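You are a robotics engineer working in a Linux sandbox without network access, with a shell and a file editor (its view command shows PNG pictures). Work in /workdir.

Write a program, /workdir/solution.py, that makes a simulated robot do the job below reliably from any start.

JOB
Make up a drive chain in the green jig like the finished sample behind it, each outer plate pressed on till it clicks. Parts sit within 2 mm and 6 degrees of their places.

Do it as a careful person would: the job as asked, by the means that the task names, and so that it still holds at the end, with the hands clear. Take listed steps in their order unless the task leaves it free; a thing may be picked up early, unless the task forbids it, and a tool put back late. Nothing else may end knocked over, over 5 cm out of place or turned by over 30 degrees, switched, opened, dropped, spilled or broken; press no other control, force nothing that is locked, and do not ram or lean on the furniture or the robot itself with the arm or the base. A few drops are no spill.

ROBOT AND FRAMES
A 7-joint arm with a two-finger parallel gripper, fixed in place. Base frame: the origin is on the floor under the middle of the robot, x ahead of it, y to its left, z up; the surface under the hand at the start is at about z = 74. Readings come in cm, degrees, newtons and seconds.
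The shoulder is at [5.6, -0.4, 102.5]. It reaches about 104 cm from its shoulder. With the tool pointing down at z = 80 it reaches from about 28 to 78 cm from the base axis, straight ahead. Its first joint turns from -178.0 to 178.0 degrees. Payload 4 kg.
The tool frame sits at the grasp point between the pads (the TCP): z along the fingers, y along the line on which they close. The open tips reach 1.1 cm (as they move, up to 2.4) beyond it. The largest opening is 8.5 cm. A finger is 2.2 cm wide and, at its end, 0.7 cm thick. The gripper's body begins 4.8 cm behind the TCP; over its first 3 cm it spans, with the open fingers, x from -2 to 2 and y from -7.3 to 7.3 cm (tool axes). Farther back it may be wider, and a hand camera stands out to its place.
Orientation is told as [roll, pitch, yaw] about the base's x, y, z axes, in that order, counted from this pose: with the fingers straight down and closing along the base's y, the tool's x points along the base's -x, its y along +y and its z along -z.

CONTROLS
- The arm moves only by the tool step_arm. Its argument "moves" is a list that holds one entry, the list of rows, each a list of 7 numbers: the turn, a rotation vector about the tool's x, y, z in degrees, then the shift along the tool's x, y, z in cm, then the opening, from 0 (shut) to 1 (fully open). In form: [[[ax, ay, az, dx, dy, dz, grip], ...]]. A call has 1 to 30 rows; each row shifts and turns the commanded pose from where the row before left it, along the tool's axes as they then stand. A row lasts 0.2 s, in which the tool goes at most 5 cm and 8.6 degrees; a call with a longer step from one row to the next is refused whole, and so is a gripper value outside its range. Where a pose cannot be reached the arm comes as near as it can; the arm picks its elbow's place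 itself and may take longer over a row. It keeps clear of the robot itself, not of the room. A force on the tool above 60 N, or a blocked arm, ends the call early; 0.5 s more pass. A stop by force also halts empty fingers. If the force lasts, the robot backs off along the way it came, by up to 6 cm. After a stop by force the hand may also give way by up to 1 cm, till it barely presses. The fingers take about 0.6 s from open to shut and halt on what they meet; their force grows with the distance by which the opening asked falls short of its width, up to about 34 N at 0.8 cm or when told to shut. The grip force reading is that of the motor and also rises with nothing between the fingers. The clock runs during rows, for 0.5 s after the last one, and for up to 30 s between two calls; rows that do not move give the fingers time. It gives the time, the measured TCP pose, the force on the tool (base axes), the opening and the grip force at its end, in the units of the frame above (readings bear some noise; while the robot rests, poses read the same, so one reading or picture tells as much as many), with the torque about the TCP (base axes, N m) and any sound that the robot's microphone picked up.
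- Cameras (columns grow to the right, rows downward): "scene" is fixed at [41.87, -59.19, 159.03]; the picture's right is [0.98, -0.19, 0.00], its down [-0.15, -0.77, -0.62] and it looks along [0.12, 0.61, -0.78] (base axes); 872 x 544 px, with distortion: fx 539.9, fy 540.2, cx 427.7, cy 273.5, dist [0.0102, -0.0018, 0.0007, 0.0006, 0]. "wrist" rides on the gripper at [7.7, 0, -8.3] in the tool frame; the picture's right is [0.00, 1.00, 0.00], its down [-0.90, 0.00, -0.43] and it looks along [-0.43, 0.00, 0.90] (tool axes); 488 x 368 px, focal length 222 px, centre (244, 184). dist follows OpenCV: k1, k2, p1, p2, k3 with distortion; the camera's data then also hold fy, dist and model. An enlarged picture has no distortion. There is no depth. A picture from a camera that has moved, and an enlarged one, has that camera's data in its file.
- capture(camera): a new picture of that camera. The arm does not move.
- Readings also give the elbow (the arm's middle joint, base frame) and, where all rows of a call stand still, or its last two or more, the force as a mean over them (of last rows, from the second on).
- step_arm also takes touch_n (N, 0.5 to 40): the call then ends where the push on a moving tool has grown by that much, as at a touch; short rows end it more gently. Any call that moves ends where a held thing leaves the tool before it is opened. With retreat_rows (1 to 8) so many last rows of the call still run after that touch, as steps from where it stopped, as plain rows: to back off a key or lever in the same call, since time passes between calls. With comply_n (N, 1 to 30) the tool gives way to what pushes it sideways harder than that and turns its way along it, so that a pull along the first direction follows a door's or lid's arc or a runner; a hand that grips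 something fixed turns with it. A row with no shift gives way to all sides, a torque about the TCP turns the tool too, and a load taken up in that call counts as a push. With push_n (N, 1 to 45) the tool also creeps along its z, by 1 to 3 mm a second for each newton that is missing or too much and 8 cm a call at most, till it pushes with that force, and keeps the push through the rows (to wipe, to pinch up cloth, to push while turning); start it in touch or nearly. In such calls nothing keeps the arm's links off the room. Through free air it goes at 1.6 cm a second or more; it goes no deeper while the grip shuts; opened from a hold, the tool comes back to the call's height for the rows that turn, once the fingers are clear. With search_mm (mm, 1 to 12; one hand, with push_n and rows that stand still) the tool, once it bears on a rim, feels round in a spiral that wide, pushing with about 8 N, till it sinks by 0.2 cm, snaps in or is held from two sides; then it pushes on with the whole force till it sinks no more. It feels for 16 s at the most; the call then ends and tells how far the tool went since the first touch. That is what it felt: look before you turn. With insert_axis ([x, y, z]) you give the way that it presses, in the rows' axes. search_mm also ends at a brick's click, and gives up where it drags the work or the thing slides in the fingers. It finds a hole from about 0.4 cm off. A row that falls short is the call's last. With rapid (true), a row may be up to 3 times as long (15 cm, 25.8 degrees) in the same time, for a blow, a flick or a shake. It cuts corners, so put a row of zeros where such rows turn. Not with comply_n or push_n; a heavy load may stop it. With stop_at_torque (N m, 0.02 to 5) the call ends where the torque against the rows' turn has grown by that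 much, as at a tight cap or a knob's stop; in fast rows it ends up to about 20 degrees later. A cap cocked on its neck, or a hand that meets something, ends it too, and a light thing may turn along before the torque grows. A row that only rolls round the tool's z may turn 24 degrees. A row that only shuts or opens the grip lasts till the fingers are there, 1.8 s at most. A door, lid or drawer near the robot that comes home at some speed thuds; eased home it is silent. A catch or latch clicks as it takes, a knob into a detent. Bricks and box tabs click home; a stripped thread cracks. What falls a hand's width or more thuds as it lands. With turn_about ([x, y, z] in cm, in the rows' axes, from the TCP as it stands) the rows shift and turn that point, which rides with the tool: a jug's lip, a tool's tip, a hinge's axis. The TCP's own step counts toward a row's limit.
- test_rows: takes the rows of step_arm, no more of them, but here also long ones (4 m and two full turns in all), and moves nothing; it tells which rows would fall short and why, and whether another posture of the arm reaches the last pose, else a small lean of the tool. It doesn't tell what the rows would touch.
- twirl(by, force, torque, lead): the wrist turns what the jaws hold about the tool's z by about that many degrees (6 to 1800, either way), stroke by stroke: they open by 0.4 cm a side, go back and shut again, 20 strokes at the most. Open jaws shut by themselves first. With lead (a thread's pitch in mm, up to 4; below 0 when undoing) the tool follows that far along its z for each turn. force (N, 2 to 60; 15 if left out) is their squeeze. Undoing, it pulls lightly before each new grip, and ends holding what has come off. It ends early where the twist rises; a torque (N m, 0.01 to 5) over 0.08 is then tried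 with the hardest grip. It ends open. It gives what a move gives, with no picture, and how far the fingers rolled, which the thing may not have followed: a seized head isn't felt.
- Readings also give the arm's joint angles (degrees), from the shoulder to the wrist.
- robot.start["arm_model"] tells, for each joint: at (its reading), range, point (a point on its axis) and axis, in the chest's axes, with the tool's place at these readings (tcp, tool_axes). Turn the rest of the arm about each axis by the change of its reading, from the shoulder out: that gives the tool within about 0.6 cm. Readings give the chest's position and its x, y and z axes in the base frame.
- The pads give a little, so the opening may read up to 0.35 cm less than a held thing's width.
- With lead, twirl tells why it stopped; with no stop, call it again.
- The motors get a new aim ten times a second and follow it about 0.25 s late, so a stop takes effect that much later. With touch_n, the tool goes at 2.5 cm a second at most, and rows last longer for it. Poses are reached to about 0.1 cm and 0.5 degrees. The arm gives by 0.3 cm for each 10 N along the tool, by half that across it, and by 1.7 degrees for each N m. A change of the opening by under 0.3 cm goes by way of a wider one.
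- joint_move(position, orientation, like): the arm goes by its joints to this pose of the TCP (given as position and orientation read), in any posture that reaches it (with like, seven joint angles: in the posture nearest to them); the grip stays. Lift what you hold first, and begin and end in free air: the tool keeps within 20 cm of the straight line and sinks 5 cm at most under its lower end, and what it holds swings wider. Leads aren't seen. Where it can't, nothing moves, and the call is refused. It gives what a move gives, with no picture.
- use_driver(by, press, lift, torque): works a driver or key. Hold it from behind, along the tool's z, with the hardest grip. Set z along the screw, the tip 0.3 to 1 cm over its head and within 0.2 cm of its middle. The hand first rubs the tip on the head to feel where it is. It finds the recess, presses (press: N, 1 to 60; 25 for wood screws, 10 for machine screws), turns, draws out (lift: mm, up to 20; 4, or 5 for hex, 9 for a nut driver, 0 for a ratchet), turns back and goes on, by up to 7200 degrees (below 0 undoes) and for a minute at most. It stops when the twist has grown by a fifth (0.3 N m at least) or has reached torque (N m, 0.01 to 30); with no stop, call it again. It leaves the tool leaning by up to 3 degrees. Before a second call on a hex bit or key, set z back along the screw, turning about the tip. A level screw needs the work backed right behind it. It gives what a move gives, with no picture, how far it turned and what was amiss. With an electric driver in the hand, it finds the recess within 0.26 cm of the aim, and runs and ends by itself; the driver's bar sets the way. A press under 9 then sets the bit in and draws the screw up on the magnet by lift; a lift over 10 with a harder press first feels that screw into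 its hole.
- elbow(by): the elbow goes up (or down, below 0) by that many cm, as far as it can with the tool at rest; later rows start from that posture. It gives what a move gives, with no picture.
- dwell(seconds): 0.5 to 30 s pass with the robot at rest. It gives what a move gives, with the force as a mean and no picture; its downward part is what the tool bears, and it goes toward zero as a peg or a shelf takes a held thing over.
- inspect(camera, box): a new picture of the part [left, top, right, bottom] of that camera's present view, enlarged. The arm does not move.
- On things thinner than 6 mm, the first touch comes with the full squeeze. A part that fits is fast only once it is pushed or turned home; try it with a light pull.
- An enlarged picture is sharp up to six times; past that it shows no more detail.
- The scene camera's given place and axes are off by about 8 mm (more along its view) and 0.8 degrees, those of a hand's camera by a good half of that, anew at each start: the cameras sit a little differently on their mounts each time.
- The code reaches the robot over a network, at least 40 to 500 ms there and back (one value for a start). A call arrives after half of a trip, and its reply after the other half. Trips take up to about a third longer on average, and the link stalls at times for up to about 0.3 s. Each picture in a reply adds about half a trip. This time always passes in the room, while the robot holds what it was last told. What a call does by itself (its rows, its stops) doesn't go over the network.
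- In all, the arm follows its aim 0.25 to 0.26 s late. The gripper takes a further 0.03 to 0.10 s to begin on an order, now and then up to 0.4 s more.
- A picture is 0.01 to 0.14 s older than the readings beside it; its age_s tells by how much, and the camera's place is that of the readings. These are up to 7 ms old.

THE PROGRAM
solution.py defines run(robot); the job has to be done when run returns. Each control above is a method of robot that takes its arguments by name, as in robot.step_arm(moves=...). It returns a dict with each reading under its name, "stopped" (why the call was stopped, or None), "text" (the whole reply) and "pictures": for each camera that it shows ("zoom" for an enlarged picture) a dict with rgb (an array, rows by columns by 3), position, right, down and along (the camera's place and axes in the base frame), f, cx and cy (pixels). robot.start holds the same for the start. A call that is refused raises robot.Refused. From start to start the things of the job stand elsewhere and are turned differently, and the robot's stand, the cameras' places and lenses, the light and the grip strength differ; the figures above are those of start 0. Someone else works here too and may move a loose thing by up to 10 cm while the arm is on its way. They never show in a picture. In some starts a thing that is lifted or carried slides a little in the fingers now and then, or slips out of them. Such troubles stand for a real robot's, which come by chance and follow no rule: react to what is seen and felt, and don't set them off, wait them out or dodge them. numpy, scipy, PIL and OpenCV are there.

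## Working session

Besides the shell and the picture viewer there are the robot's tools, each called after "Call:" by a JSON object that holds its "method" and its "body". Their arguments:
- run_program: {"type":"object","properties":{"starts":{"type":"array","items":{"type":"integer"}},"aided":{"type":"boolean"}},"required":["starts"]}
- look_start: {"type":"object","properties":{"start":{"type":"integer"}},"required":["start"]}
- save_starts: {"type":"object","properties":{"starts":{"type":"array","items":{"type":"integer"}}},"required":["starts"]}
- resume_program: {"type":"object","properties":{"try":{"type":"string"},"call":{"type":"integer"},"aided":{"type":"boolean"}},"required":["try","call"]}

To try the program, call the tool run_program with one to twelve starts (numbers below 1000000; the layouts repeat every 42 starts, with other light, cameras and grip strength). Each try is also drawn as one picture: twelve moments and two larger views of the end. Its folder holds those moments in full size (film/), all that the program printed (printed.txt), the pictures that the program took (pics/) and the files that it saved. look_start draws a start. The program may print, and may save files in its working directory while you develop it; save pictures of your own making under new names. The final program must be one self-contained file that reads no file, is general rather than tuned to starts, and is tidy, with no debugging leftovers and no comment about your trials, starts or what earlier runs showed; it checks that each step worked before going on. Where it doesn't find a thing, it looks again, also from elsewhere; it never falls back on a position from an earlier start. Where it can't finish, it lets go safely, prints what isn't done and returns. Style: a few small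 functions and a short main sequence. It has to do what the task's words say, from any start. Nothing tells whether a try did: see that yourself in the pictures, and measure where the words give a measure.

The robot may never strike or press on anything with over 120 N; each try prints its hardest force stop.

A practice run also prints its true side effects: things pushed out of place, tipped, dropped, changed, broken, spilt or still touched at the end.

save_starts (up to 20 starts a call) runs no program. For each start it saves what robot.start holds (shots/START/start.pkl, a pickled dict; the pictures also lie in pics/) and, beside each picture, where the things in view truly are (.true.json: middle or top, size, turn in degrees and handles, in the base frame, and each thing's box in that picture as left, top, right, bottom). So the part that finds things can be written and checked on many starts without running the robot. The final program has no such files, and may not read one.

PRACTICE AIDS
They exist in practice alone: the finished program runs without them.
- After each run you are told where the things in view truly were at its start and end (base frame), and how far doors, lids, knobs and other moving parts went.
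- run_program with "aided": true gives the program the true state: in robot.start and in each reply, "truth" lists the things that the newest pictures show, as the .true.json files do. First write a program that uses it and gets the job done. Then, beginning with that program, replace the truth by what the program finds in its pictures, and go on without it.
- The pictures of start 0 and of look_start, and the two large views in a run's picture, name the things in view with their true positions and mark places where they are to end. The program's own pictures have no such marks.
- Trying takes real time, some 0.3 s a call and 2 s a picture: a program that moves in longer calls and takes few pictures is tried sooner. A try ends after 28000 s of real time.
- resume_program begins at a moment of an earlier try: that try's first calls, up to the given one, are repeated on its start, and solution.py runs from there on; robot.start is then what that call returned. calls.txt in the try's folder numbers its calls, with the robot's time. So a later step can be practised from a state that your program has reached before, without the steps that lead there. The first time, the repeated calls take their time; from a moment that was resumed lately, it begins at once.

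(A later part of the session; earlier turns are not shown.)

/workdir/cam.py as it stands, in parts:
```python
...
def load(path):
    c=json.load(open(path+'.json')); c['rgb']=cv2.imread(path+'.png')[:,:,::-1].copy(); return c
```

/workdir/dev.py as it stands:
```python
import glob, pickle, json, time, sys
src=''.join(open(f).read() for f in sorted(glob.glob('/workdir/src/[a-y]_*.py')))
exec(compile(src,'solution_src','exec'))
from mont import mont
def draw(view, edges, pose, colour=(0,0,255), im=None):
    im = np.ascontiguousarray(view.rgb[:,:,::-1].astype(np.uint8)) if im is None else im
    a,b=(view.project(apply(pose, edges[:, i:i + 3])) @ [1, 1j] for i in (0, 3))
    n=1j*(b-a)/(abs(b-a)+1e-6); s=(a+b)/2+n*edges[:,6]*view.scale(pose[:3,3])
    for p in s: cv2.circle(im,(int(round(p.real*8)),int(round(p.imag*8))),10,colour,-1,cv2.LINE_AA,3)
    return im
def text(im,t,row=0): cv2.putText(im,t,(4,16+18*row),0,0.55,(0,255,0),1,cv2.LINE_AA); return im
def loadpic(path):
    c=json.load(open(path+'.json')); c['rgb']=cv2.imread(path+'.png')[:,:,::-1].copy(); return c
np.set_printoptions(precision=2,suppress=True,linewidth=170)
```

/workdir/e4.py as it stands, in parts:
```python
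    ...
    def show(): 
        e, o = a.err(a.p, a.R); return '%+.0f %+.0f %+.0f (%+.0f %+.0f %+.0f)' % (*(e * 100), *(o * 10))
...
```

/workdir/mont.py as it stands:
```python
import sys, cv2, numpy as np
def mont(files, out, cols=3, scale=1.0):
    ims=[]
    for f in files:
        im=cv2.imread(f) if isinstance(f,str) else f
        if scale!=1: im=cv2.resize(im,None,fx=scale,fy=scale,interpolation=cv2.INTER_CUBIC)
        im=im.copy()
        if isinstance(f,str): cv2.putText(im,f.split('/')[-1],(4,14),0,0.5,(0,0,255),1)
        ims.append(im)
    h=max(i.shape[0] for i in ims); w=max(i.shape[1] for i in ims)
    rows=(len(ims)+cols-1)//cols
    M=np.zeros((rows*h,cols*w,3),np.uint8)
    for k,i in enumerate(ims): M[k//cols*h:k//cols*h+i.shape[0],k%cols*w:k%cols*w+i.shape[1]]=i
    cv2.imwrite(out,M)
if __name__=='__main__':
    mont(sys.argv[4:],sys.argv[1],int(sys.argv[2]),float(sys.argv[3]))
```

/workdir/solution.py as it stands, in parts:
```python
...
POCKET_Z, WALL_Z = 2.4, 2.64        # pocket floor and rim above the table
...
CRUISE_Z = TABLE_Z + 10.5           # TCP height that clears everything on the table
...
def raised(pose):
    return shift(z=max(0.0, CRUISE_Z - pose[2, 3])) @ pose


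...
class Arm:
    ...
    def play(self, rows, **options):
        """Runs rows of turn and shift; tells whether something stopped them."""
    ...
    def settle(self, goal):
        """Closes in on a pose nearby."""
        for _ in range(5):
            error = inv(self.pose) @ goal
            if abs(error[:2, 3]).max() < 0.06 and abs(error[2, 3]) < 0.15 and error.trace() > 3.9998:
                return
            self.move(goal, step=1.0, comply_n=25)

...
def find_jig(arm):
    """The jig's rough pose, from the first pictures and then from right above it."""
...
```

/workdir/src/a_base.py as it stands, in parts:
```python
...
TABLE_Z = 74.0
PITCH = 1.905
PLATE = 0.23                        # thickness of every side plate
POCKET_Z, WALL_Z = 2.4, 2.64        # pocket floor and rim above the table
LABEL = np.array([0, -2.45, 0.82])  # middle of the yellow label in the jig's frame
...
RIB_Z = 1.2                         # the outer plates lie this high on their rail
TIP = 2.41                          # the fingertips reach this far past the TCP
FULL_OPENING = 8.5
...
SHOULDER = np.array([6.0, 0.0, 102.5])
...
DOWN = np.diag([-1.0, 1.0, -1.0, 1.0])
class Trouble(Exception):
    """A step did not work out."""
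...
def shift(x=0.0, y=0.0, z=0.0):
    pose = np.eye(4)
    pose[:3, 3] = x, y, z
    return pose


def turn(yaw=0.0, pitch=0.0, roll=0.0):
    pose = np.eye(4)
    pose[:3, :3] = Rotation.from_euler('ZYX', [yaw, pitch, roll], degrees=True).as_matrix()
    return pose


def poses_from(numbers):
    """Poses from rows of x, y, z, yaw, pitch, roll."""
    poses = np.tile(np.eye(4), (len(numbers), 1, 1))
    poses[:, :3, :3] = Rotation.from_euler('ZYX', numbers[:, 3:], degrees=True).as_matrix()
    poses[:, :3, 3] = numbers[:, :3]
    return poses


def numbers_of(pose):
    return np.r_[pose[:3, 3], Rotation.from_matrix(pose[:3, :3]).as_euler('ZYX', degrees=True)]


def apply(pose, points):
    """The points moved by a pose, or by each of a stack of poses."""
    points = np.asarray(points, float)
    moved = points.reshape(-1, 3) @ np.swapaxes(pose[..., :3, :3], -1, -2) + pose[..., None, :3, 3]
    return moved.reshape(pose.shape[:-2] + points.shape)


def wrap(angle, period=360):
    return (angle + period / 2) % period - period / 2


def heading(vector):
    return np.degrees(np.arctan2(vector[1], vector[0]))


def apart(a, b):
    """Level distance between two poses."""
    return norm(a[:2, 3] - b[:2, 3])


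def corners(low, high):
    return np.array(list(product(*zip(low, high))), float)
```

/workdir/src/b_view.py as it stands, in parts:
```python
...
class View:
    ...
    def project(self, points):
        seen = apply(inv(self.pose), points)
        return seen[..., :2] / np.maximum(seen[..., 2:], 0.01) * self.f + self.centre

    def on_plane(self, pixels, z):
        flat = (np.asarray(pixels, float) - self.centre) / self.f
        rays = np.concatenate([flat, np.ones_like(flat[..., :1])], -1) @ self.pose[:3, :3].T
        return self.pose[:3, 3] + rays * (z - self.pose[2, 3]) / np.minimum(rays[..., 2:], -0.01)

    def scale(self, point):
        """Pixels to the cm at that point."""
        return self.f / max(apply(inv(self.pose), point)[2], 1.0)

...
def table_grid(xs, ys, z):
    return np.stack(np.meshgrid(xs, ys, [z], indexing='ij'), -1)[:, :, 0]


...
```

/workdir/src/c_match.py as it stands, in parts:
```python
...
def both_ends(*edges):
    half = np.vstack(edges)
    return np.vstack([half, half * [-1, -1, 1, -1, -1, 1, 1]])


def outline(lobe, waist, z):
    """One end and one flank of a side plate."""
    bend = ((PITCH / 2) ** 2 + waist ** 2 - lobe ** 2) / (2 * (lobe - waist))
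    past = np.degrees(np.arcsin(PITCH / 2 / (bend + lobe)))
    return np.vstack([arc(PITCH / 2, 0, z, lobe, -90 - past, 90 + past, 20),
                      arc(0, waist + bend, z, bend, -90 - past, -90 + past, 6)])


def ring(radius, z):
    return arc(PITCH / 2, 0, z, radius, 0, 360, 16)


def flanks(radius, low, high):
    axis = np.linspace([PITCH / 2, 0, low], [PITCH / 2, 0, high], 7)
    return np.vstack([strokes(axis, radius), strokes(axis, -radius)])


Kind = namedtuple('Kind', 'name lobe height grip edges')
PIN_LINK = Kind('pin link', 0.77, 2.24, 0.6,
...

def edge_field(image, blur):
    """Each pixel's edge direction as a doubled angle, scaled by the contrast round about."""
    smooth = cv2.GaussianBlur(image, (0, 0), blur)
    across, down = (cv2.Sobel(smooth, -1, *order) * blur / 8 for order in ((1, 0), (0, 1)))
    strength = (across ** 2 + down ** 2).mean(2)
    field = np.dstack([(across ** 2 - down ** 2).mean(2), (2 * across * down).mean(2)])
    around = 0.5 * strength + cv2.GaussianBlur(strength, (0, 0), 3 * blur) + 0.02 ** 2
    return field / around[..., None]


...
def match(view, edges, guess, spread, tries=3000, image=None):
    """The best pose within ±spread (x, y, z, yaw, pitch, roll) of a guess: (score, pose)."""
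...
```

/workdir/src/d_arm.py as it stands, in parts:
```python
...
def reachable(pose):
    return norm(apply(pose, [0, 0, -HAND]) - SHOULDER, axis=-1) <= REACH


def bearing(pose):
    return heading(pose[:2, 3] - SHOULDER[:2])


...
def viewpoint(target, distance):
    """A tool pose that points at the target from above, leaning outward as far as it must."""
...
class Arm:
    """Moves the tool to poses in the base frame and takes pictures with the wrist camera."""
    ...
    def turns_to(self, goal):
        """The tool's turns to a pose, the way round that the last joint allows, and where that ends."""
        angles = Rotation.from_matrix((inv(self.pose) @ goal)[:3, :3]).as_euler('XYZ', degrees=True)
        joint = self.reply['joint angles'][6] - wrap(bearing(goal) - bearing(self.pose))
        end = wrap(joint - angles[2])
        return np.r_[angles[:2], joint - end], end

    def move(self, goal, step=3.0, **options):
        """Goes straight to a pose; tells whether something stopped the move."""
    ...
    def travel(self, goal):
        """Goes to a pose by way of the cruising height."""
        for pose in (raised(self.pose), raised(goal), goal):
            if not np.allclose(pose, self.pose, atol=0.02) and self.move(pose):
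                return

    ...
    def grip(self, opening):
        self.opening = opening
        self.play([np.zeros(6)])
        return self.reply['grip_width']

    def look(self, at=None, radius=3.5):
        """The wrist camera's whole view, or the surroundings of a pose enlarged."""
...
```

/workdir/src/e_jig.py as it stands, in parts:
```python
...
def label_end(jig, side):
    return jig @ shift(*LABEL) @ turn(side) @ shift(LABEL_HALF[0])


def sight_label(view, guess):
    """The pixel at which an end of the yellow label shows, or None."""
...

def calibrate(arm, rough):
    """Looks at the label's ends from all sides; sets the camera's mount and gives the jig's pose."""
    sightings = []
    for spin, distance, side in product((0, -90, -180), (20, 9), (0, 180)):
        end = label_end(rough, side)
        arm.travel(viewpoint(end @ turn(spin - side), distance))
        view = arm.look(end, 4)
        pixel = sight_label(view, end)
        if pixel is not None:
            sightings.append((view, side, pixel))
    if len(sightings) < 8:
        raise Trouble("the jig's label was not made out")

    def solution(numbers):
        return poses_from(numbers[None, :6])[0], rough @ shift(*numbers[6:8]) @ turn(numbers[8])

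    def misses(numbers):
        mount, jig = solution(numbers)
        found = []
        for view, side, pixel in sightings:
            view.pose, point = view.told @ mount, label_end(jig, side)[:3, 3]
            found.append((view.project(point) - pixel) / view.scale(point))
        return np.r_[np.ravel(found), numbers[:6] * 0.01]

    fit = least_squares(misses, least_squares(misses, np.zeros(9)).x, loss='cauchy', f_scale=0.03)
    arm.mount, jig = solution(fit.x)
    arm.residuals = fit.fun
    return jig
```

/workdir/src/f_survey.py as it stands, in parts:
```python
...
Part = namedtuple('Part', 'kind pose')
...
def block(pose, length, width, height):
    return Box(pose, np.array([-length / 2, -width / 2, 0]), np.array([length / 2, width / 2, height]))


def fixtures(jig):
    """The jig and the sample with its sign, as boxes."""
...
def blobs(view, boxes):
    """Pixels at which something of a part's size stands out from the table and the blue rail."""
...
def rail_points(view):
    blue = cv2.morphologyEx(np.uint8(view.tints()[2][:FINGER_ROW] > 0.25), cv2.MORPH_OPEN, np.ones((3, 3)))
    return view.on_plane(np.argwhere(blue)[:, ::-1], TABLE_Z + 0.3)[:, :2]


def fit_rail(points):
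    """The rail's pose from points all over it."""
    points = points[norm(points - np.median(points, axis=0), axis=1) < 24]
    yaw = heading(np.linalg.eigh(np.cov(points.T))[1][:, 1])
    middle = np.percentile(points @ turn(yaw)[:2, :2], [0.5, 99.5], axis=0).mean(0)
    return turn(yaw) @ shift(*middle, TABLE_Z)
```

```bash
cd /workdir; python3 - <<'EOF'
s=open('src/e_jig.py').read()
a=s.index("def calibrate")
s=s[:a]+'''def feel_table(arm, jig):
    """The table's height, from a light touch on the rim of the middle pocket."""
    arm.grip(1.6)
    over = viewpoint(jig @ shift(z=WALL_Z), TIP + 1)
    arm.travel(over)
    if not arm.move(over @ shift(z=2), step=0.15, touch_n=4):
        raise Trouble('the jig was not felt where it was seen')
    return apply(arm.pose, [0, 0, TIP])[2] - WALL_Z


def calibrate(arm, rough):
    """Sights the label's ends from near and far; sets the camera's mount and gives the jig's pose."""
    stations = [(0, 0, 21, (0, 180)), (12, 0, 9, (0,)), (0, -8, 18, (0, 180)), (-12, 0, 9, (180,))]
    sightings = []
    for spin, (x, y, distance, sides) in product((0, 180), stations):
        arm.travel(viewpoint(rough @ shift(*LABEL) @ shift(x, y) @ turn(spin), distance))
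        for side in sides:
            view = arm.look(label_end(rough, side), 4)
            sightings.append((view, side, sight_label(view, label_end(rough, side))))
    sightings = [sighting for sighting in sightings if sighting[2] is not None]
    if len(sightings) < 8:
        raise Trouble("the jig's label was not made out")

    def solution(numbers):
        return poses_from(numbers[None, :6])[0], rough @ shift(*numbers[6:8]) @ turn(numbers[8])

    def misses(numbers):
        mount, jig = solution(numbers)
        found = []
        for view, side, pixel in sightings:
            view.pose, point = view.told @ mount, label_end(jig, side)[:3, 3]
            found.append((view.project(point) - pixel) / view.scale(point))
        return np.r_[np.ravel(found), numbers[:6] * 0.01]

    fit = least_squares(misses, least_squares(misses, np.zeros(9)).x, loss='cauchy', f_scale=0.03)
    arm.mount, jig = solution(fit.x)
    arm.residuals = fit.fun
    return jig
'''
open('src/e_jig.py','w').write(s)
s=open('src/c_match.py').read()
a=s.index("Kind = namedtuple"); b=s.index("def edge_field")
s=s[:a]+'''# lobe: radius of the ends; width: what the fingers hold; pinch: height at which they hold it;
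# lifts: fingertip heights over its underside, best first; lead: how far it sinks into its place;
# usual: the score of a good match
Kind = namedtuple('Kind', 'name lobe height width pinch lifts lead usual edges')
PIN_LINK = Kind('pin link', 0.77, 2.24, 0.6, 1.9, (0.6, 1.0, 0.35, 1.5), 0.24, 0.7,
                both_ends(outline(0.77, 0.59, PLATE), ring(0.2, 2.24), flanks(0.3, 0.4, 2.1)))
ROLLER_LINK = Kind('roller link', 0.9, 1.43, 1.8, 1.35, (0.4, 0.2, 0.6, 1.0), 2.0, 0.75,
                   both_ends(outline(0.9, 0.69, 1.43), ring(0.325, 1.43)))
OUTER_PLATE = Kind('outer plate', 0.77, PLATE, 1.54, PLATE, (-0.12, 0.04), 0.58, 1.0,
                   both_ends(outline(0.77, 0.59, PLATE), ring(0.315, PLATE)))


'''+s[b:]
open('src/c_match.py','w').write(s)
EOF
cat >> src/f_survey.py <<'EOF'


class Bench:
    """What is known to lie on the table."""

    def __init__(self, arm, jig):
        self.arm, self.jig = arm, jig
        self.rail = None
        self.loose, self.fitted, self.table_spots = [], [], []

    def on_rail(self, pose):
        return self.rail is not None and (abs((inv(self.rail) @ pose)[:2, 3]) < (16.5, 1.2)).all()

    def boxes(self, without=None):
        parts = [part for part in self.loose + self.fitted if part is not without]
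        boxes = [block(pose, PITCH + 2 * kind.lobe, 2 * kind.lobe, kind.height) for kind, pose in parts]
        if self.rail is not None:
            boxes.append(block(self.rail, 32, 3.2, 0.3))
            if without is None or not self.on_rail(without.pose):
                boxes.append(block(self.rail, 32, 1.0, RIB_Z))
        return boxes + fixtures(self.jig)

    def identify(self, view, pixel):
        """The part that shows about this pixel, or None."""
        options = [(PIN_LINK, 0), (ROLLER_LINK, 0), (OUTER_PLATE, 0)]
        if self.on_rail(shift(*view.on_plane(pixel, TABLE_Z + RIB_Z))):
            options[2] = (OUTER_PLATE, RIB_Z)
        best, found = 0.65, None
        for kind, z in options:
            x, y, _ = view.on_plane(pixel, TABLE_Z + z + min(kind.height / 2, 0.7))
            score, pose = match(view, kind.edges, shift(x, y, TABLE_Z + z), (1.8, 1.8, 0, 90, 0, 0), 6000)
            if score / kind.usual > best:
                best, found = score / kind.usual, Part(kind, pose)
        return found

    def scan(self, place, distance=24):
        """Looks down on a place and notes the parts about it that are not known yet."""
        self.arm.travel(viewpoint(place, distance))
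        view = self.arm.look()
        for pixel in blobs(view, fixtures(self.jig)):
            spot = shift(*view.on_plane(pixel, TABLE_Z + 0.9))
            near = (abs((inv(place) @ spot)[:2, 3]) < (17, 36)).all()
            if near and all(apart(spot, part.pose) > 2.2 for part in self.loose + self.fitted):
                zoom = self.arm.look(spot)
                part = self.identify(zoom, zoom.project(spot[:3, 3]))
                if part and all(apart(part.pose, other.pose) > 1.4 for other in self.loose):
                    self.loose.append(part)

    def find_rail(self):
        points = []
        for x in (-9, 9):
            self.arm.travel(viewpoint(self.jig @ shift(x, -8), 28))
            points.append(rail_points(self.arm.look()))
        self.rail = fit_rail(np.vstack(points)) if len(np.vstack(points)) > 300 else None

    def survey(self, places):
        self.arm.grip(FULL_OPENING)
        self.find_rail()
        self.loose = []
        for x, y, spin in places:
            self.scan(self.jig @ shift(x, y) @ turn(spin))
        self.table_spots += [part.pose[:3, 3] for part in self.loose]
EOF
cat > src/g_plan.py <<'EOF'

# ---------------------------------------------------------------- choosing a grasp

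Grasp = namedtuple('Grasp', 'cost tool opening square')


def hand_shape(width, opening):
    """The closing hand as blocks in the tool's frame: x from, x to, |y| from, |y| to, z down to."""
    side = opening / 2
    return np.array([[-1.1, 1.1, width / 2, side + 0.7, TIP], [-0.8, 0.8, side, side + 1.4, 1.8],
                     [-1.6, 1.6, 0, side + 3.4, -0.9], [-2.1, 2.1, 0, side + 4.5, -2.8],
                     [-2.2, 2.2, 0, 7.3, -4.3], [-5.8, 10.4, 0, 2.6, -7.3], [-4.4, 4.4, 0, 4.9, -7.3]])


def tops(boxes):
    """Points all over the boxes' upper faces."""
    grids = [(pose, [np.linspace(a, b, int((b - a) / 0.4) + 2) for a, b in zip(low[:2], high)], high[2])
             for pose, low, high in boxes]
    return np.vstack([apply(pose, table_grid(*spans, z)).reshape(-1, 3) for pose, spans, z in grids])


def is_clear(tool, shape, points):
    """Whether the hand keeps off the table and the points on its way in along its own axis."""
    tips = np.vstack([corners((x0, -y, z), (x1, y, z)) for x0, x1, _, y, z in shape])
    if not reachable(tool) or apply(tool, tips)[:, 2].min() < TABLE_Z + 0.03:
        return False
    x, y, z = apply(inv(tool), points[norm(points - tool[:3, 3], axis=1) < 18]).T
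    gaps = [np.max([x0 - x, x - x1, y0 - abs(y), abs(y) - y1, z - z1], axis=0) for x0, x1, y0, y1, z1 in shape]
    return np.min(gaps, initial=9) > 0.12


def grasps(part):
    """Ways to take an upright part; only a square one, straight down across it, serves to fit it."""
    kind = part.kind
    for spin, lean, (rank, lift) in product(range(0, 360, 15), range(-50, 51, 5), enumerate(kind.lifts)):
        along, across = abs(np.cos(np.radians(spin))), abs(np.sin(np.radians(spin)))
        slope, deep = np.tan(np.radians(abs(lean))), kind.pinch - lift
        near = -deep * slope
        far = min(deep / max(slope, 1e-6), 2.2 * np.hypot(1, slope) + near)
        if far - near < max(0.8, 1.7 * along):
            continue
        side = 1 if lean < 0 else -1
        corner = part.pose @ turn(spin) @ shift(-side * (near + far) / 2, 0, lift)
        tool = corner @ turn(pitch=lean) @ DOWN @ shift(-side * 1.1, 0, -TIP)
        square = lean == 0 and spin % 180 == 0
        cost = rank + abs(lean) / 5 + 20 * (not square) + 6 * along * across
        opening = max(kind.width, 1.0) + PITCH * across + 0.9
        yield Grasp(cost, tool, opening, square)


def plan_grasp(bench, part):
    """The easiest grasp that the hand has room for, or None."""
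    points = tops(bench.boxes(without=part))
    options = []
    for grasp in grasps(part):
        if reachable(grasp.tool):
            joint = abs(bench.arm.turns_to(grasp.tool)[1])
            options.append(grasp._replace(cost=grasp.cost + joint / 100 + 30 * (joint > 155)))
    for grasp in sorted(options, key=lambda option: option.cost):
        if is_clear(grasp.tool, hand_shape(part.kind.width, grasp.opening), points):
            return grasp


def free_spot(bench, held):
    """A tool pose that stands the held part on the table with room all round it."""
    points = tops(bench.boxes())
    middle = bench.jig[:3, 3]
    spots = [shift(*(spot + share * (middle - spot))[:2], TABLE_Z)
             for spot in bench.table_spots for share in np.arange(0, 0.8, 0.1)]
    shape = hand_shape(held.kind.width, bench.arm.opening + 4)
    here = bench.arm.pose
    for room, spot in product((7, 5, 3.5), sorted(spots, key=lambda spot: apart(spot, here))):
        roomy = norm(points[:, :2] - spot[:2, 3], axis=1).min() > room
        if roomy and 38 < norm(spot[:2, 3] - SHOULDER[:2]) < 68:
            yaw = heading((here @ held.pose)[:2, 0]) + bearing(spot) - bearing(here)
            tool = spot @ turn(yaw) @ inv(held.pose)
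            if is_clear(shift(z=0.3) @ tool, shape[2:], points):
                return tool
    raise Trouble('there is no free spot on the table')
EOF
cat > t6.py <<'EOF'
from dev import *
J=pickle.load(open('jigs.pkl','rb'))
print(type(J), J[0] if not isinstance(J,dict) else list(J.items())[0])
EOF
python3 t6.py
```

```text
<class 'dict'> (0, array([[-0. ,  1. ,  0. , 69.1],
       [-1. , -0. ,  0. ,  2.5],
       [ 0. ,  0. ,  1. , 74. ],
       [ 0. ,  0. ,  0. ,  1. ]]))
```

```bash
cd /workdir; cat > t6.py <<'EOF'
from dev import *
J=pickle.load(open('jigs.pkl','rb'))
K={k.name:k for k in (PIN_LINK,ROLLER_LINK,OUTER_PLATE)}
class R: pass
n=0
for s in range(int(sys.argv[1]),40,2):
    r=R(); r.start=pickle.load(open(f'shots/{s}/start.pkl','rb')); arm=Arm(r)
    T={tuple(t['centre']):t for f in ('scene','wrist') for t in json.load(open(f'shots/{s}/pics/000_{f}.true.json'))['things'] if t['name'] in K}
    b=Bench(arm,J[s]); b.loose=[Part(K[t['name']],shift(*t['centre'][:2],t['foot_top_z'][0])@turn(t['yaw'])) for t in T.values()]
    pl=[p for p in b.loose if p.kind is OUTER_PLATE]
    b.rail=shift(*np.mean([p.pose[:2,3] for p in pl],0),74)@turn(numbers_of(pl[0].pose)[3])
    out=[]
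    for p in b.loose:
        g=plan_grasp(b,p); loc=apply(inv(b.jig),p.pose[:3,3])[:2].round(1).tolist()
        if g is None: out.append(f'NONE {p.kind.name} {loc} yaw {wrap(numbers_of(inv(b.jig)@p.pose)[3],180):.0f} r {norm(p.pose[:2,3]-SHOULDER[:2]):.0f}')
        elif not g.square: out.append(f'{p.kind.name[0]}{np.degrees(np.arccos(-g.tool[2,2])):.0f}')
        elif g.cost>2: out.append(f'{p.kind.name[0]}c{g.cost:.0f}')
    print(s,len(b.loose),' '.join(out))
EOF
export OMP_NUM_THREADS=1; time (timeout 500 python3 -u t6.py 0 > v/o1.txt &  timeout 500 python3 -u t6.py 1 > v/o2.txt; wait); sort -n v/o1.txt v/o2.txt
```

```text
0 16 r15 rc4
1 16 
2 16 p5 p10 r20 r20 o0
3 16 r15
4 16 rc4
5 16 p10 r5
6 16 p10 p10 r30
7 16 p10 r25 r10
8 16 p15 p10 r15 r25
9 16 p20 p5 r15
10 16 p10 r0 rc4 r30
11 16 r25 rc3
12 16 p5 r30 r5 r0
13 16 r5
14 16 r10
15 16 p25 rc3 r5
16 16 p20 r30 r10
17 16 p5 p10 p40 r5
18 16 p15
19 16 p15 r15 r10 rc3
20 16 p5 r10 r10 r5
21 16 p5 p25 r5 rc4
22 16 p20 p20 r5
23 16 p5 r10
24 16 p25 p10 r0
25 16 p10 r5
26 16 
27 16 p15 rc4 r5
28 16 p10
29 16 p20 r10
30 16 p10
31 16 p15 rc3 r10 r25
32 16 p5 p25
33 16 p5 NONE roller link [10.3, 21.4] yaw -78 r 81 rc4
34 16 p20 p5 p15 rc4
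35 16 p15 rc4
36 16 r20 r10 rc4
37 16 r5 r10
38 16 p10 p5 p15 p10
39 16 p5
real	3m20.271s
user	6m26.927s
sys	0m0.231s
```

```bash
cd /workdir; python3 - <<'EOF'
s=open('src/g_plan.py').read()
a=s.index("def grasps(part)"); b=s.index("def free_spot")
s=s[:a]+'''def ways_to_take(kind):
    """Grasps in an upright part's frame; only a square one, straight down across it, serves to fit it."""
    for spin, lean, (rank, lift), lobe in product(range(0, 360, 15), range(-50, 51, 5),
                                                  enumerate(kind.lifts), (0, -1, 1)):
        along, across = abs(np.cos(np.radians(spin))), abs(np.sin(np.radians(spin)))
        slope, deep = np.tan(np.radians(abs(lean))), kind.pinch - lift
        near = -deep * slope
        far = min(deep / max(slope, 1e-6), 2.2 * np.hypot(1, slope) + near)
        if far - near < max(0.8, 1.7 * along * (lobe == 0)) or lobe and across > 0.55:
            continue
        side = 1 if lean < 0 else -1
        corner = shift(lobe * PITCH / 2) @ turn(spin) @ shift(-side * (near + far) / 2, 0, lift)
        square = lean == 0 and spin % 180 == 0 and lobe == 0
        yield Grasp(rank + abs(lean) / 5 + 20 * (not square) + 6 * along * across + 20 * abs(lobe),
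                    corner @ turn(pitch=lean) @ DOWN @ shift(-side * 1.1, 0, -TIP),
                    max(kind.width, 1.0) + PITCH * across * (lobe == 0) + 0.9, square)


GRASPS = {kind.name: sorted(ways_to_take(kind), key=lambda grasp: grasp.cost)
          for kind in (PIN_LINK, ROLLER_LINK, OUTER_PLATE)}


def plan_grasp(bench, part):
    """The easiest grasp that the hand has room for, or None."""
    points = tops(bench.boxes(without=part))
    points = points[norm(points - part.pose[:3, 3], axis=1) < 20]
    found = []
    for grasp in GRASPS[part.kind.name]:
        if found and grasp.cost > found[0].cost + 1:
            break
        tool = part.pose @ grasp.tool
        if is_clear(tool, hand_shape(part.kind.width, grasp.opening), points):
            if abs(bench.arm.turns_to(tool)[1]) < 155:
                found.append(grasp)
    return min(found, key=lambda grasp: abs(bench.arm.turns_to(part.pose @ grasp.tool)[1]), default=None)


'''+s[b:]
s=s.replace('''    tips = np.vstack([corners((x0, -y, z), (x1, y, z)) for x0, x1, _, y, z in shape])
    if not reachable(tool) or apply(tool, tips)[:, 2].min() < TABLE_Z + 0.03:
        return False
    x, y, z = apply(inv(tool), points[norm(points - tool[:3, 3], axis=1) < 18]).T
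    gaps = [np.max([x0 - x, x - x1, y0 - abs(y), abs(y) - y1, z - z1], axis=0) for x0, x1, y0, y1, z1 in shape]
    return np.min(gaps, initial=9) > 0.12
''','''    if not reachable(tool):
        return False
    x, y, z = apply(inv(tool), points).T
    for x0, x1, y0, y1, z1 in shape:
        lowest = apply(tool, corners((x0, -y1, z1), (x1, y1, z1)))[:, 2].min()
        gaps = np.max([x0 - x, x - x1, y0 - abs(y), abs(y) - y1, z - z1], axis=0)
        if lowest < TABLE_Z + 0.03 or (gaps < 0.12).any():
            return False
    return True
''')
open('src/g_plan.py','w').write(s)
EOF
cat > src/h_work.py <<'EOF'

# ---------------------------------------------------------------- handling

SURVEYS = ([(x, -2, 0) for x in (-11, 11, 33, -33)],
           [(x, y, 180) for x, y in ((-40, -14), (-16, -14), (16, -14), (40, -14),
                                     (40, 22), (14, 24), (-14, 24), (-40, 22))])
LOW = 0.3   # a grip width under this means empty fingers


def locate(arm, part, spread):
    """The part measured anew from where the hand stands, or None if it is not there."""
    score, pose = match(arm.look(part.pose @ shift(z=part.kind.height / 2)), part.kind.edges, part.pose, spread)
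    return Part(part.kind, pose) if score > 0.65 * part.kind.usual else None


def take(bench, part, grasp):
    """Looks closely at a part and lifts it; gives it in the tool's frame, or None."""
    arm = bench.arm
    bench.loose = [other for other in bench.loose if other is not part]
    arm.opening = grasp.opening
    tool = part.pose @ grasp.tool
    arm.travel(tool @ shift(z=-min(8, (CRUISE_Z - tool[2, 3]) / -tool[2, 2])))
    part = locate(arm, part, (1.0, 1.0, 0, 20, 0, 0))
    if part is None:
        return None
    tool = part.pose @ grasp.tool
    over = tool @ shift(z=-2.6)
    arm.move(over)
    arm.settle(over)
    arm.move(tool, step=0.5, touch_n=6)
    arm.settle(tool)
    held = inv(arm.pose) @ part.pose
    if grasp.square:
        held[:3, :3], held[1, 3] = grasp.tool[:3, :3].T, 0
    if arm.grip(0) < LOW:
        arm.grip(grasp.opening)
        arm.move(over)
        return None
    arm.move(shift(z=1) @ arm.pose, step=0.5)
    arm.move(arm.pose @ shift(z=-2.5))
    return Part(part.kind, held)


def release(arm, kind):
    arm.grip(arm.reply['grip_width'] + 0.9)
    arm.move(arm.pose @ shift(z=-3), step=1.5)


def set_down(bench, held):
    """Stands the held part on a free spot near the robot."""
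    arm = bench.arm
    tool = free_spot(bench, held)
    arm.travel(shift(z=1) @ tool)
    if arm.reply['grip_width'] > LOW:
        arm.move(shift(z=-0.5) @ tool, step=0.2, touch_n=3)
        release(arm, held.kind)
        bench.loose.append(Part(held.kind, tool @ held.pose))


def fetch(bench, kind):
    """Gets a part of this kind squarely into the fingers, shifting it first if it lies awkwardly."""
    surveys = list(SURVEYS)
    for _ in range(8):
        parts = sorted((part for part in bench.loose if part.kind is kind),
                       key=lambda part: norm(part.pose[:2, 3] - SHOULDER[:2]))
        plans = ((part, plan_grasp(bench, part)) for part in parts)
        part, grasp = next((plan for plan in plans if plan[1]), (None, None))
        if part is None:
            if not surveys:
                break
            bench.survey(surveys.pop(0))
            continue
        held = take(bench, part, grasp)
        if held and grasp.square:
            return held
        if held:
            set_down(bench, held)
    raise Trouble(f'no {kind.name} could be picked up')


def seat(arm, held, slot):
    """Lowers the held part into its place, feeling for it if it catches; tells whether it went in."""
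    kind = held.kind
    slot = min((slot, slot @ turn(180)), key=lambda way: abs(arm.turns_to(way @ inv(held.pose))[1]))
    home = slot @ inv(held.pose)
    hover = shift(z=kind.lead + 0.6) @ home
    arm.travel(hover)
    if arm.reply['grip_width'] < LOW:
        return False
    arm.settle(hover)
    locate(arm, Part(kind, arm.pose @ held.pose), (0.6, 0.15, 0.6, 4, 12, 4))
    arm.move(shift(z=-0.3) @ home, step=0.2, touch_n=4, comply_n=2)
    if arm.pose[2, 3] > home[2, 3] + 0.15:
        arm.play([np.zeros(6)] * 8, push_n=8, search_mm=3)
    arm.depth = arm.pose[2, 3] - home[2, 3]
    release(arm, kind)
    return True


def press(arm, slot):
    """Presses an outer plate home with the fingertips on either side of its pins."""
    arm.grip(0.85)
    home = slot @ shift(z=PLATE) @ DOWN @ shift(z=-TIP)
    home = min((home, home @ turn(180)), key=lambda way: abs(arm.turns_to(way)[1]))
    arm.move(shift(z=1.0) @ home)
    arm.settle(shift(z=1.0) @ home)
    arm.move(shift(z=-0.3) @ home, step=0.2, touch_n=4, comply_n=2)
    heard = 'snap' in arm.reply['text']
    for force in (15, 30, 45):
        arm.play([np.zeros(6)] * 4, push_n=force, comply_n=2)
        heard = heard or 'snap' in arm.reply['text']
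        if heard:
            break
    arm.move(shift(z=3) @ arm.pose)
    return heard


def slots(jig):
    """Every part's place, in the order of assembly."""
    return ([Part(PIN_LINK, jig @ shift(k * PITCH, 0, POCKET_Z)) for k in range(-4, 5, 2)]
            + [Part(ROLLER_LINK, jig @ shift(k * PITCH, 0, WALL_Z)) for k in range(-5, 6, 2)]
            + [Part(OUTER_PLATE, jig @ shift(k * PITCH, 0, WALL_Z + ROLLER_LINK.height)) for k in range(-4, 5, 2)])


def fit(bench, slot):
    arm = bench.arm
    for _ in range(4):
        if not seat(arm, fetch(bench, slot.kind), slot.pose):
            continue
        found = locate(arm, slot, (0.6, 0.6, 0.6, 10, 12, 12))
        if slot.kind is OUTER_PLATE:
            press(arm, slot.pose)
            found = locate(arm, slot, (0.6, 0.6, 0.6, 10, 12, 12))
        bench.fitted.append(slot)
        return
    raise Trouble(f'a {slot.kind.name} could not be fitted')


def run(robot):
    arm = Arm(robot)
    try:
        bench = Bench(arm, calibrate(arm, find_jig(arm)))
        for slot in slots(bench.jig):
            fit(bench, slot)
    except Trouble as trouble:
        print('Not done:', trouble)
    arm.move(shift(z=10) @ raised(arm.pose))
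EOF
cat > harness.py <<'EOF'


# ---- development logging
import pickle as _pk, functools as _ft, time as _tm
np.set_printoptions(precision=2, suppress=True, linewidth=200)
_L = open('log.txt', 'w'); _S = dict(n=0, truth=None, jig=None, t=0, looks=[], ctx='', arm=None)
def _log(*a):
    print(f"[{_S['n']:4d} {_S['t']:6.1f}]", *a, file=_L, flush=True)
class _Spy:
    def __init__(s, robot): s._r = robot; s.start = robot.start; s.Refused = robot.Refused
    def __getattr__(s, name):
        def call(**kw):
            r = getattr(s._r, name)(**kw); _S['n'] += 1; _S['t'] = r.get('time', _S['t'])
            if r.get('truth') is not None and name in ('capture', 'inspect'): _S['truth'] = r['truth']
            if name in ('capture', 'inspect'): _S['pic'] = _S['n']
            else:
                odd = [l[:170] for l in r['text'].split('\n') if not l.startswith(('time', 'position', 'orientation', 'force', 'wrist_t', 'grip_', 'joint', 'elbow', 'chest', 'truth')) and l.strip()]
                o = {k: v for k, v in kw.items() if k != 'moves'}
                _log('   .', len(kw['moves'][0]) if 'moves' in kw else name, o or '', r['position'], 'F', r['force'], 'w', r['grip_width'], 'j7', r['joint angles'][6], '|'.join(odd))
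            return r
        return call
def _true(name, p):
    T = [t for t in _S['truth'] or [] if t['name'] == name]
    if not T: return ''
    t = min(T, key=lambda t: norm(np.array(t['centre']) - p))
    return f"TRUE d{np.array(t['centre']) - p} yaw {t['yaw']} tilt {t['tilt']} z {t['foot_top_z']}"
_match = match
def match(view, edges, guess, spread, *a, **k):
    sc, po = _match(view, edges, guess, spread, *a, **k)
    kind = next((q for q in (PIN_LINK, ROLLER_LINK, OUTER_PLATE) if q.edges is edges), None)
    _S['looks'].append(dict(pic=_S['pic'], pose=view.pose.copy(), kind=kind and kind.name, guess=guess, spread=spread, score=sc, found=po, ctx=_S['ctx'], truth=_S['truth'], tool=_S['arm'].pose.copy(), width=_S['arm'].reply['grip_width']))
    if kind and (_S['ctx'] != 'scan' or sc > 0.6 * kind.usual):
        _log(f"  match {_S['ctx']} {kind.name} {sc:.2f} off", numbers_of(inv(guess) @ po), 'at', numbers_of(po)[:4], _true(kind.name, apply(po, [0, 0, kind.height / 2])))
    return sc, po
def _wrap(owner, name, show=lambda a, r: ''):
    f = owner[name] if isinstance(owner, dict) else getattr(owner, name)
    @_ft.wraps(f)
    def g(*a, **k):
        old, _S['ctx'] = _S['ctx'], name
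        _log('>', name, *[x.kind.name if isinstance(x, Part) else x.name for x in a if isinstance(x, (Part, Kind))])
        r = f(*a, **k); _S['ctx'] = old
        m = show(a, r)
        if m: _log('<', name, m)
        return r
    owner.__setitem__(name, g) if isinstance(owner, dict) else setattr(owner, name, g)
def _cal(a, r):
    _S['jig'] = r
    return f"jig {numbers_of(r)[:4].round(3).tolist()} mount {numbers_of(a[0].mount)}"
_G = globals()
_wrap(_G, 'calibrate', _cal)
_wrap(Bench, 'scan', lambda a, r: ' '.join(p.kind.name[0] for p in a[0].loose))
_wrap(_G, 'take', lambda a, r: f"cost {a[2].cost:.1f} held {r and numbers_of(r.pose)}")
for _n in ('set_down', 'fit', 'seat', 'press', 'recover', 'check', 'fetch'):
    if _n in _G: _wrap(_G, _n, lambda a, r: '' if r is None else str(r)[:60] if not isinstance(r, Part) else '')
_init = Arm.__init__
def _i(s, robot):
    _init(s, robot)
    if _S['arm'] is None: _S['arm'] = s
Arm.__init__ = _i
_run = run
def run(robot):
    t0 = _tm.time()
    try: _run(_Spy(robot))
    finally:
        _pk.dump(dict(looks=_S['looks'], jig=_S['jig'], mount=_S['arm'].mount), open('looks.pkl', 'wb'))
        _log('real seconds', round(_tm.time() - t0), 'cpu', round(_tm.process_time()))
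EOF
cat > build.sh <<'EOF'
cd /workdir; cat src/[a-y]_*.py $1 > solution.py; python3 -c "import solution" && rm -f log.txt; wc -l solution.py
EOF
time sh build.sh harness.py
```

```text
815 solution.py
real	0m3.307s
user	0m2.682s
sys	0m0.275s
```

Call:
{"method": "run_program", "body": {"starts": [0,1], "aided": true}}

```text
start 0: the program ran to its end; ended at 779 s after 470 calls; force stops 0; side effects: none; picture: runs/011_start0/film.png
truly, at the start (base frame, cm): pin link middle [52.1, 9.7, 75.1], turned -7.0 degrees; pin link middle [75.8, -2.2, 75.1], turned 140.0 degrees; pin link middle [51.2, -2.0, 75.1], turned -161.0 degrees; pin link middle [54.6, 34.0, 75.1], turned 133.0 degrees; pin link middle [47.6, 15.1, 75.1], turned 104.0 degrees; roller link middle [55.1, -8.2, 74.7], turned -120.0 degrees; roller link middle [75.6, -8.6, 74.7], turned -156.0 degrees; roller link middle [84.6, -16.0, 74.7], turned -7.0 degrees; roller link middle [47.4, -19.2, 74.7], turned -156.0 degrees; roller link middle [49.6, -33.7, 74.7], turned -177.0 degrees; roller link middle [74.5, 14.5, 74.7], turned 141.0 degrees; outer plate middle [60.3, 11.3, 75.3], turned -89.0 degrees; outer plate middle [60.4, 4.7, 75.3], turned -89.0 degrees; outer plate middle [60.5, -1.9, 75.3], turned -89.0 degrees; outer plate middle [60.7, -8.5, 75.3], turned -89.0 degrees; outer plate middle [60.8, -15.1, 75.3], turned -89.0 degrees
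truly, at the end (base frame, cm): pin link middle [69.0, 2.0, 77.5], turned 90.0 degrees; pin link middle [69.0, -5.7, 77.5], turned -90.0 degrees; pin link middle [69.0, 5.8, 77.5], turned -89.0 degrees; pin link middle [69.0, -1.8, 77.5], turned 90.0 degrees; roller link middle [69.0, 7.7, 77.4], turned -90.0 degrees; roller link middle [69.0, -3.7, 77.4], turned -90.0 degrees; roller link middle [69.0, -7.6, 77.4], turned 90.0 degrees; roller link middle [69.0, 11.5, 77.4], turned -91.0 degrees; roller link middle [69.0, 3.9, 77.4], turned -91.0 degrees; roller link middle [69.0, 0.1, 77.4], turned -89.0 degrees; outer plate middle [69.0, -1.8, 78.2], turned -90.0 degrees; outer plate middle [69.0, 5.8, 78.2], turned -90.0 degrees; outer plate middle [69.0, 9.6, 78.2], turned -90.0 degrees; outer plate middle [69.0, 2.0, 78.2], turned -90.0 degrees; outer plate middle [69.0, -5.7, 78.2], turned -90.0 degrees; plate rail middle [60.5, -1.9, 74.6], turned -89.0 degrees

start 1: the program ran to its end; ended at 637 s after 437 calls; force stops 0; side effects: none; picture: runs/011_start1/film.png
truly, at the start (base frame, cm): pin link middle [60.8, 43.8, 75.1], turned 152.0 degrees; pin link middle [44.3, 15.9, 75.1], turned 170.0 degrees; pin link middle [59.4, 36.9, 75.1], turned -122.0 degrees; pin link middle [69.2, 30.8, 75.1], turned -145.0 degrees; pin link middle [71.5, 14.4, 75.1], turned -147.0 degrees; roller link middle [51.2, 22.4, 74.7], turned 60.0 degrees; roller link middle [63.7, -23.6, 74.7], turned -94.0 degrees; roller link middle [47.1, 8.4, 74.7], turned -158.0 degrees; roller link middle [47.7, -4.2, 74.7], turned -136.0 degrees; roller link middle [66.3, -9.8, 74.7], turned 59.0 degrees; roller link middle [64.9, -18.2, 74.7],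 turned 144.0 degrees; outer plate middle [58.0, 18.2, 75.3], turned -91.0 degrees; outer plate middle [57.9, 11.6, 75.3], turned -91.0 degrees; outer plate middle [57.8, 5.0, 75.3], turned -91.0 degrees; outer plate middle [57.7, -1.6, 75.3], turned -91.0 degrees; outer plate middle [57.6, -8.2, 75.3], turned -91.0 degrees
truly, at the end (base frame, cm): pin link middle [64.0, 3.2, 77.5], turned -90.0 degrees; pin link middle [64.0, 14.6, 77.5], turned -90.0 degrees; pin link middle [64.0, 10.8, 77.5], turned -90.0 degrees; pin link middle [64.0, -0.6, 77.5], turned -90.0 degrees; pin link middle [64.0, 7.0, 77.5], turned -90.0 degrees; roller link middle [64.0, 8.9, 77.4], turned 89.0 degrees; roller link middle [64.0, -2.5, 77.4], turned -89.0 degrees; roller link middle [64.0, 12.7, 77.4], turned -90.0 degrees; roller link middle [64.0, 16.5, 77.3], turned -90.0 degrees; roller link middle [64.0, 5.1, 77.4], turned 88.0 degrees; roller link middle [64.0, 1.3, 77.4], turned 90.0 degrees; outer plate middle [64.0, -0.6, 78.2], turned -90.0 degrees; outer plate middle [64.0, 3.2, 78.2], turned -90.0 degrees; outer plate middle [64.0, 10.8, 78.2], turned -90.0 degrees; outer plate middle [64.0, 14.6, 78.2], turned -90.0 degrees; outer plate middle [64.0, 7.0, 78.2], turned -90.0 degrees
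```

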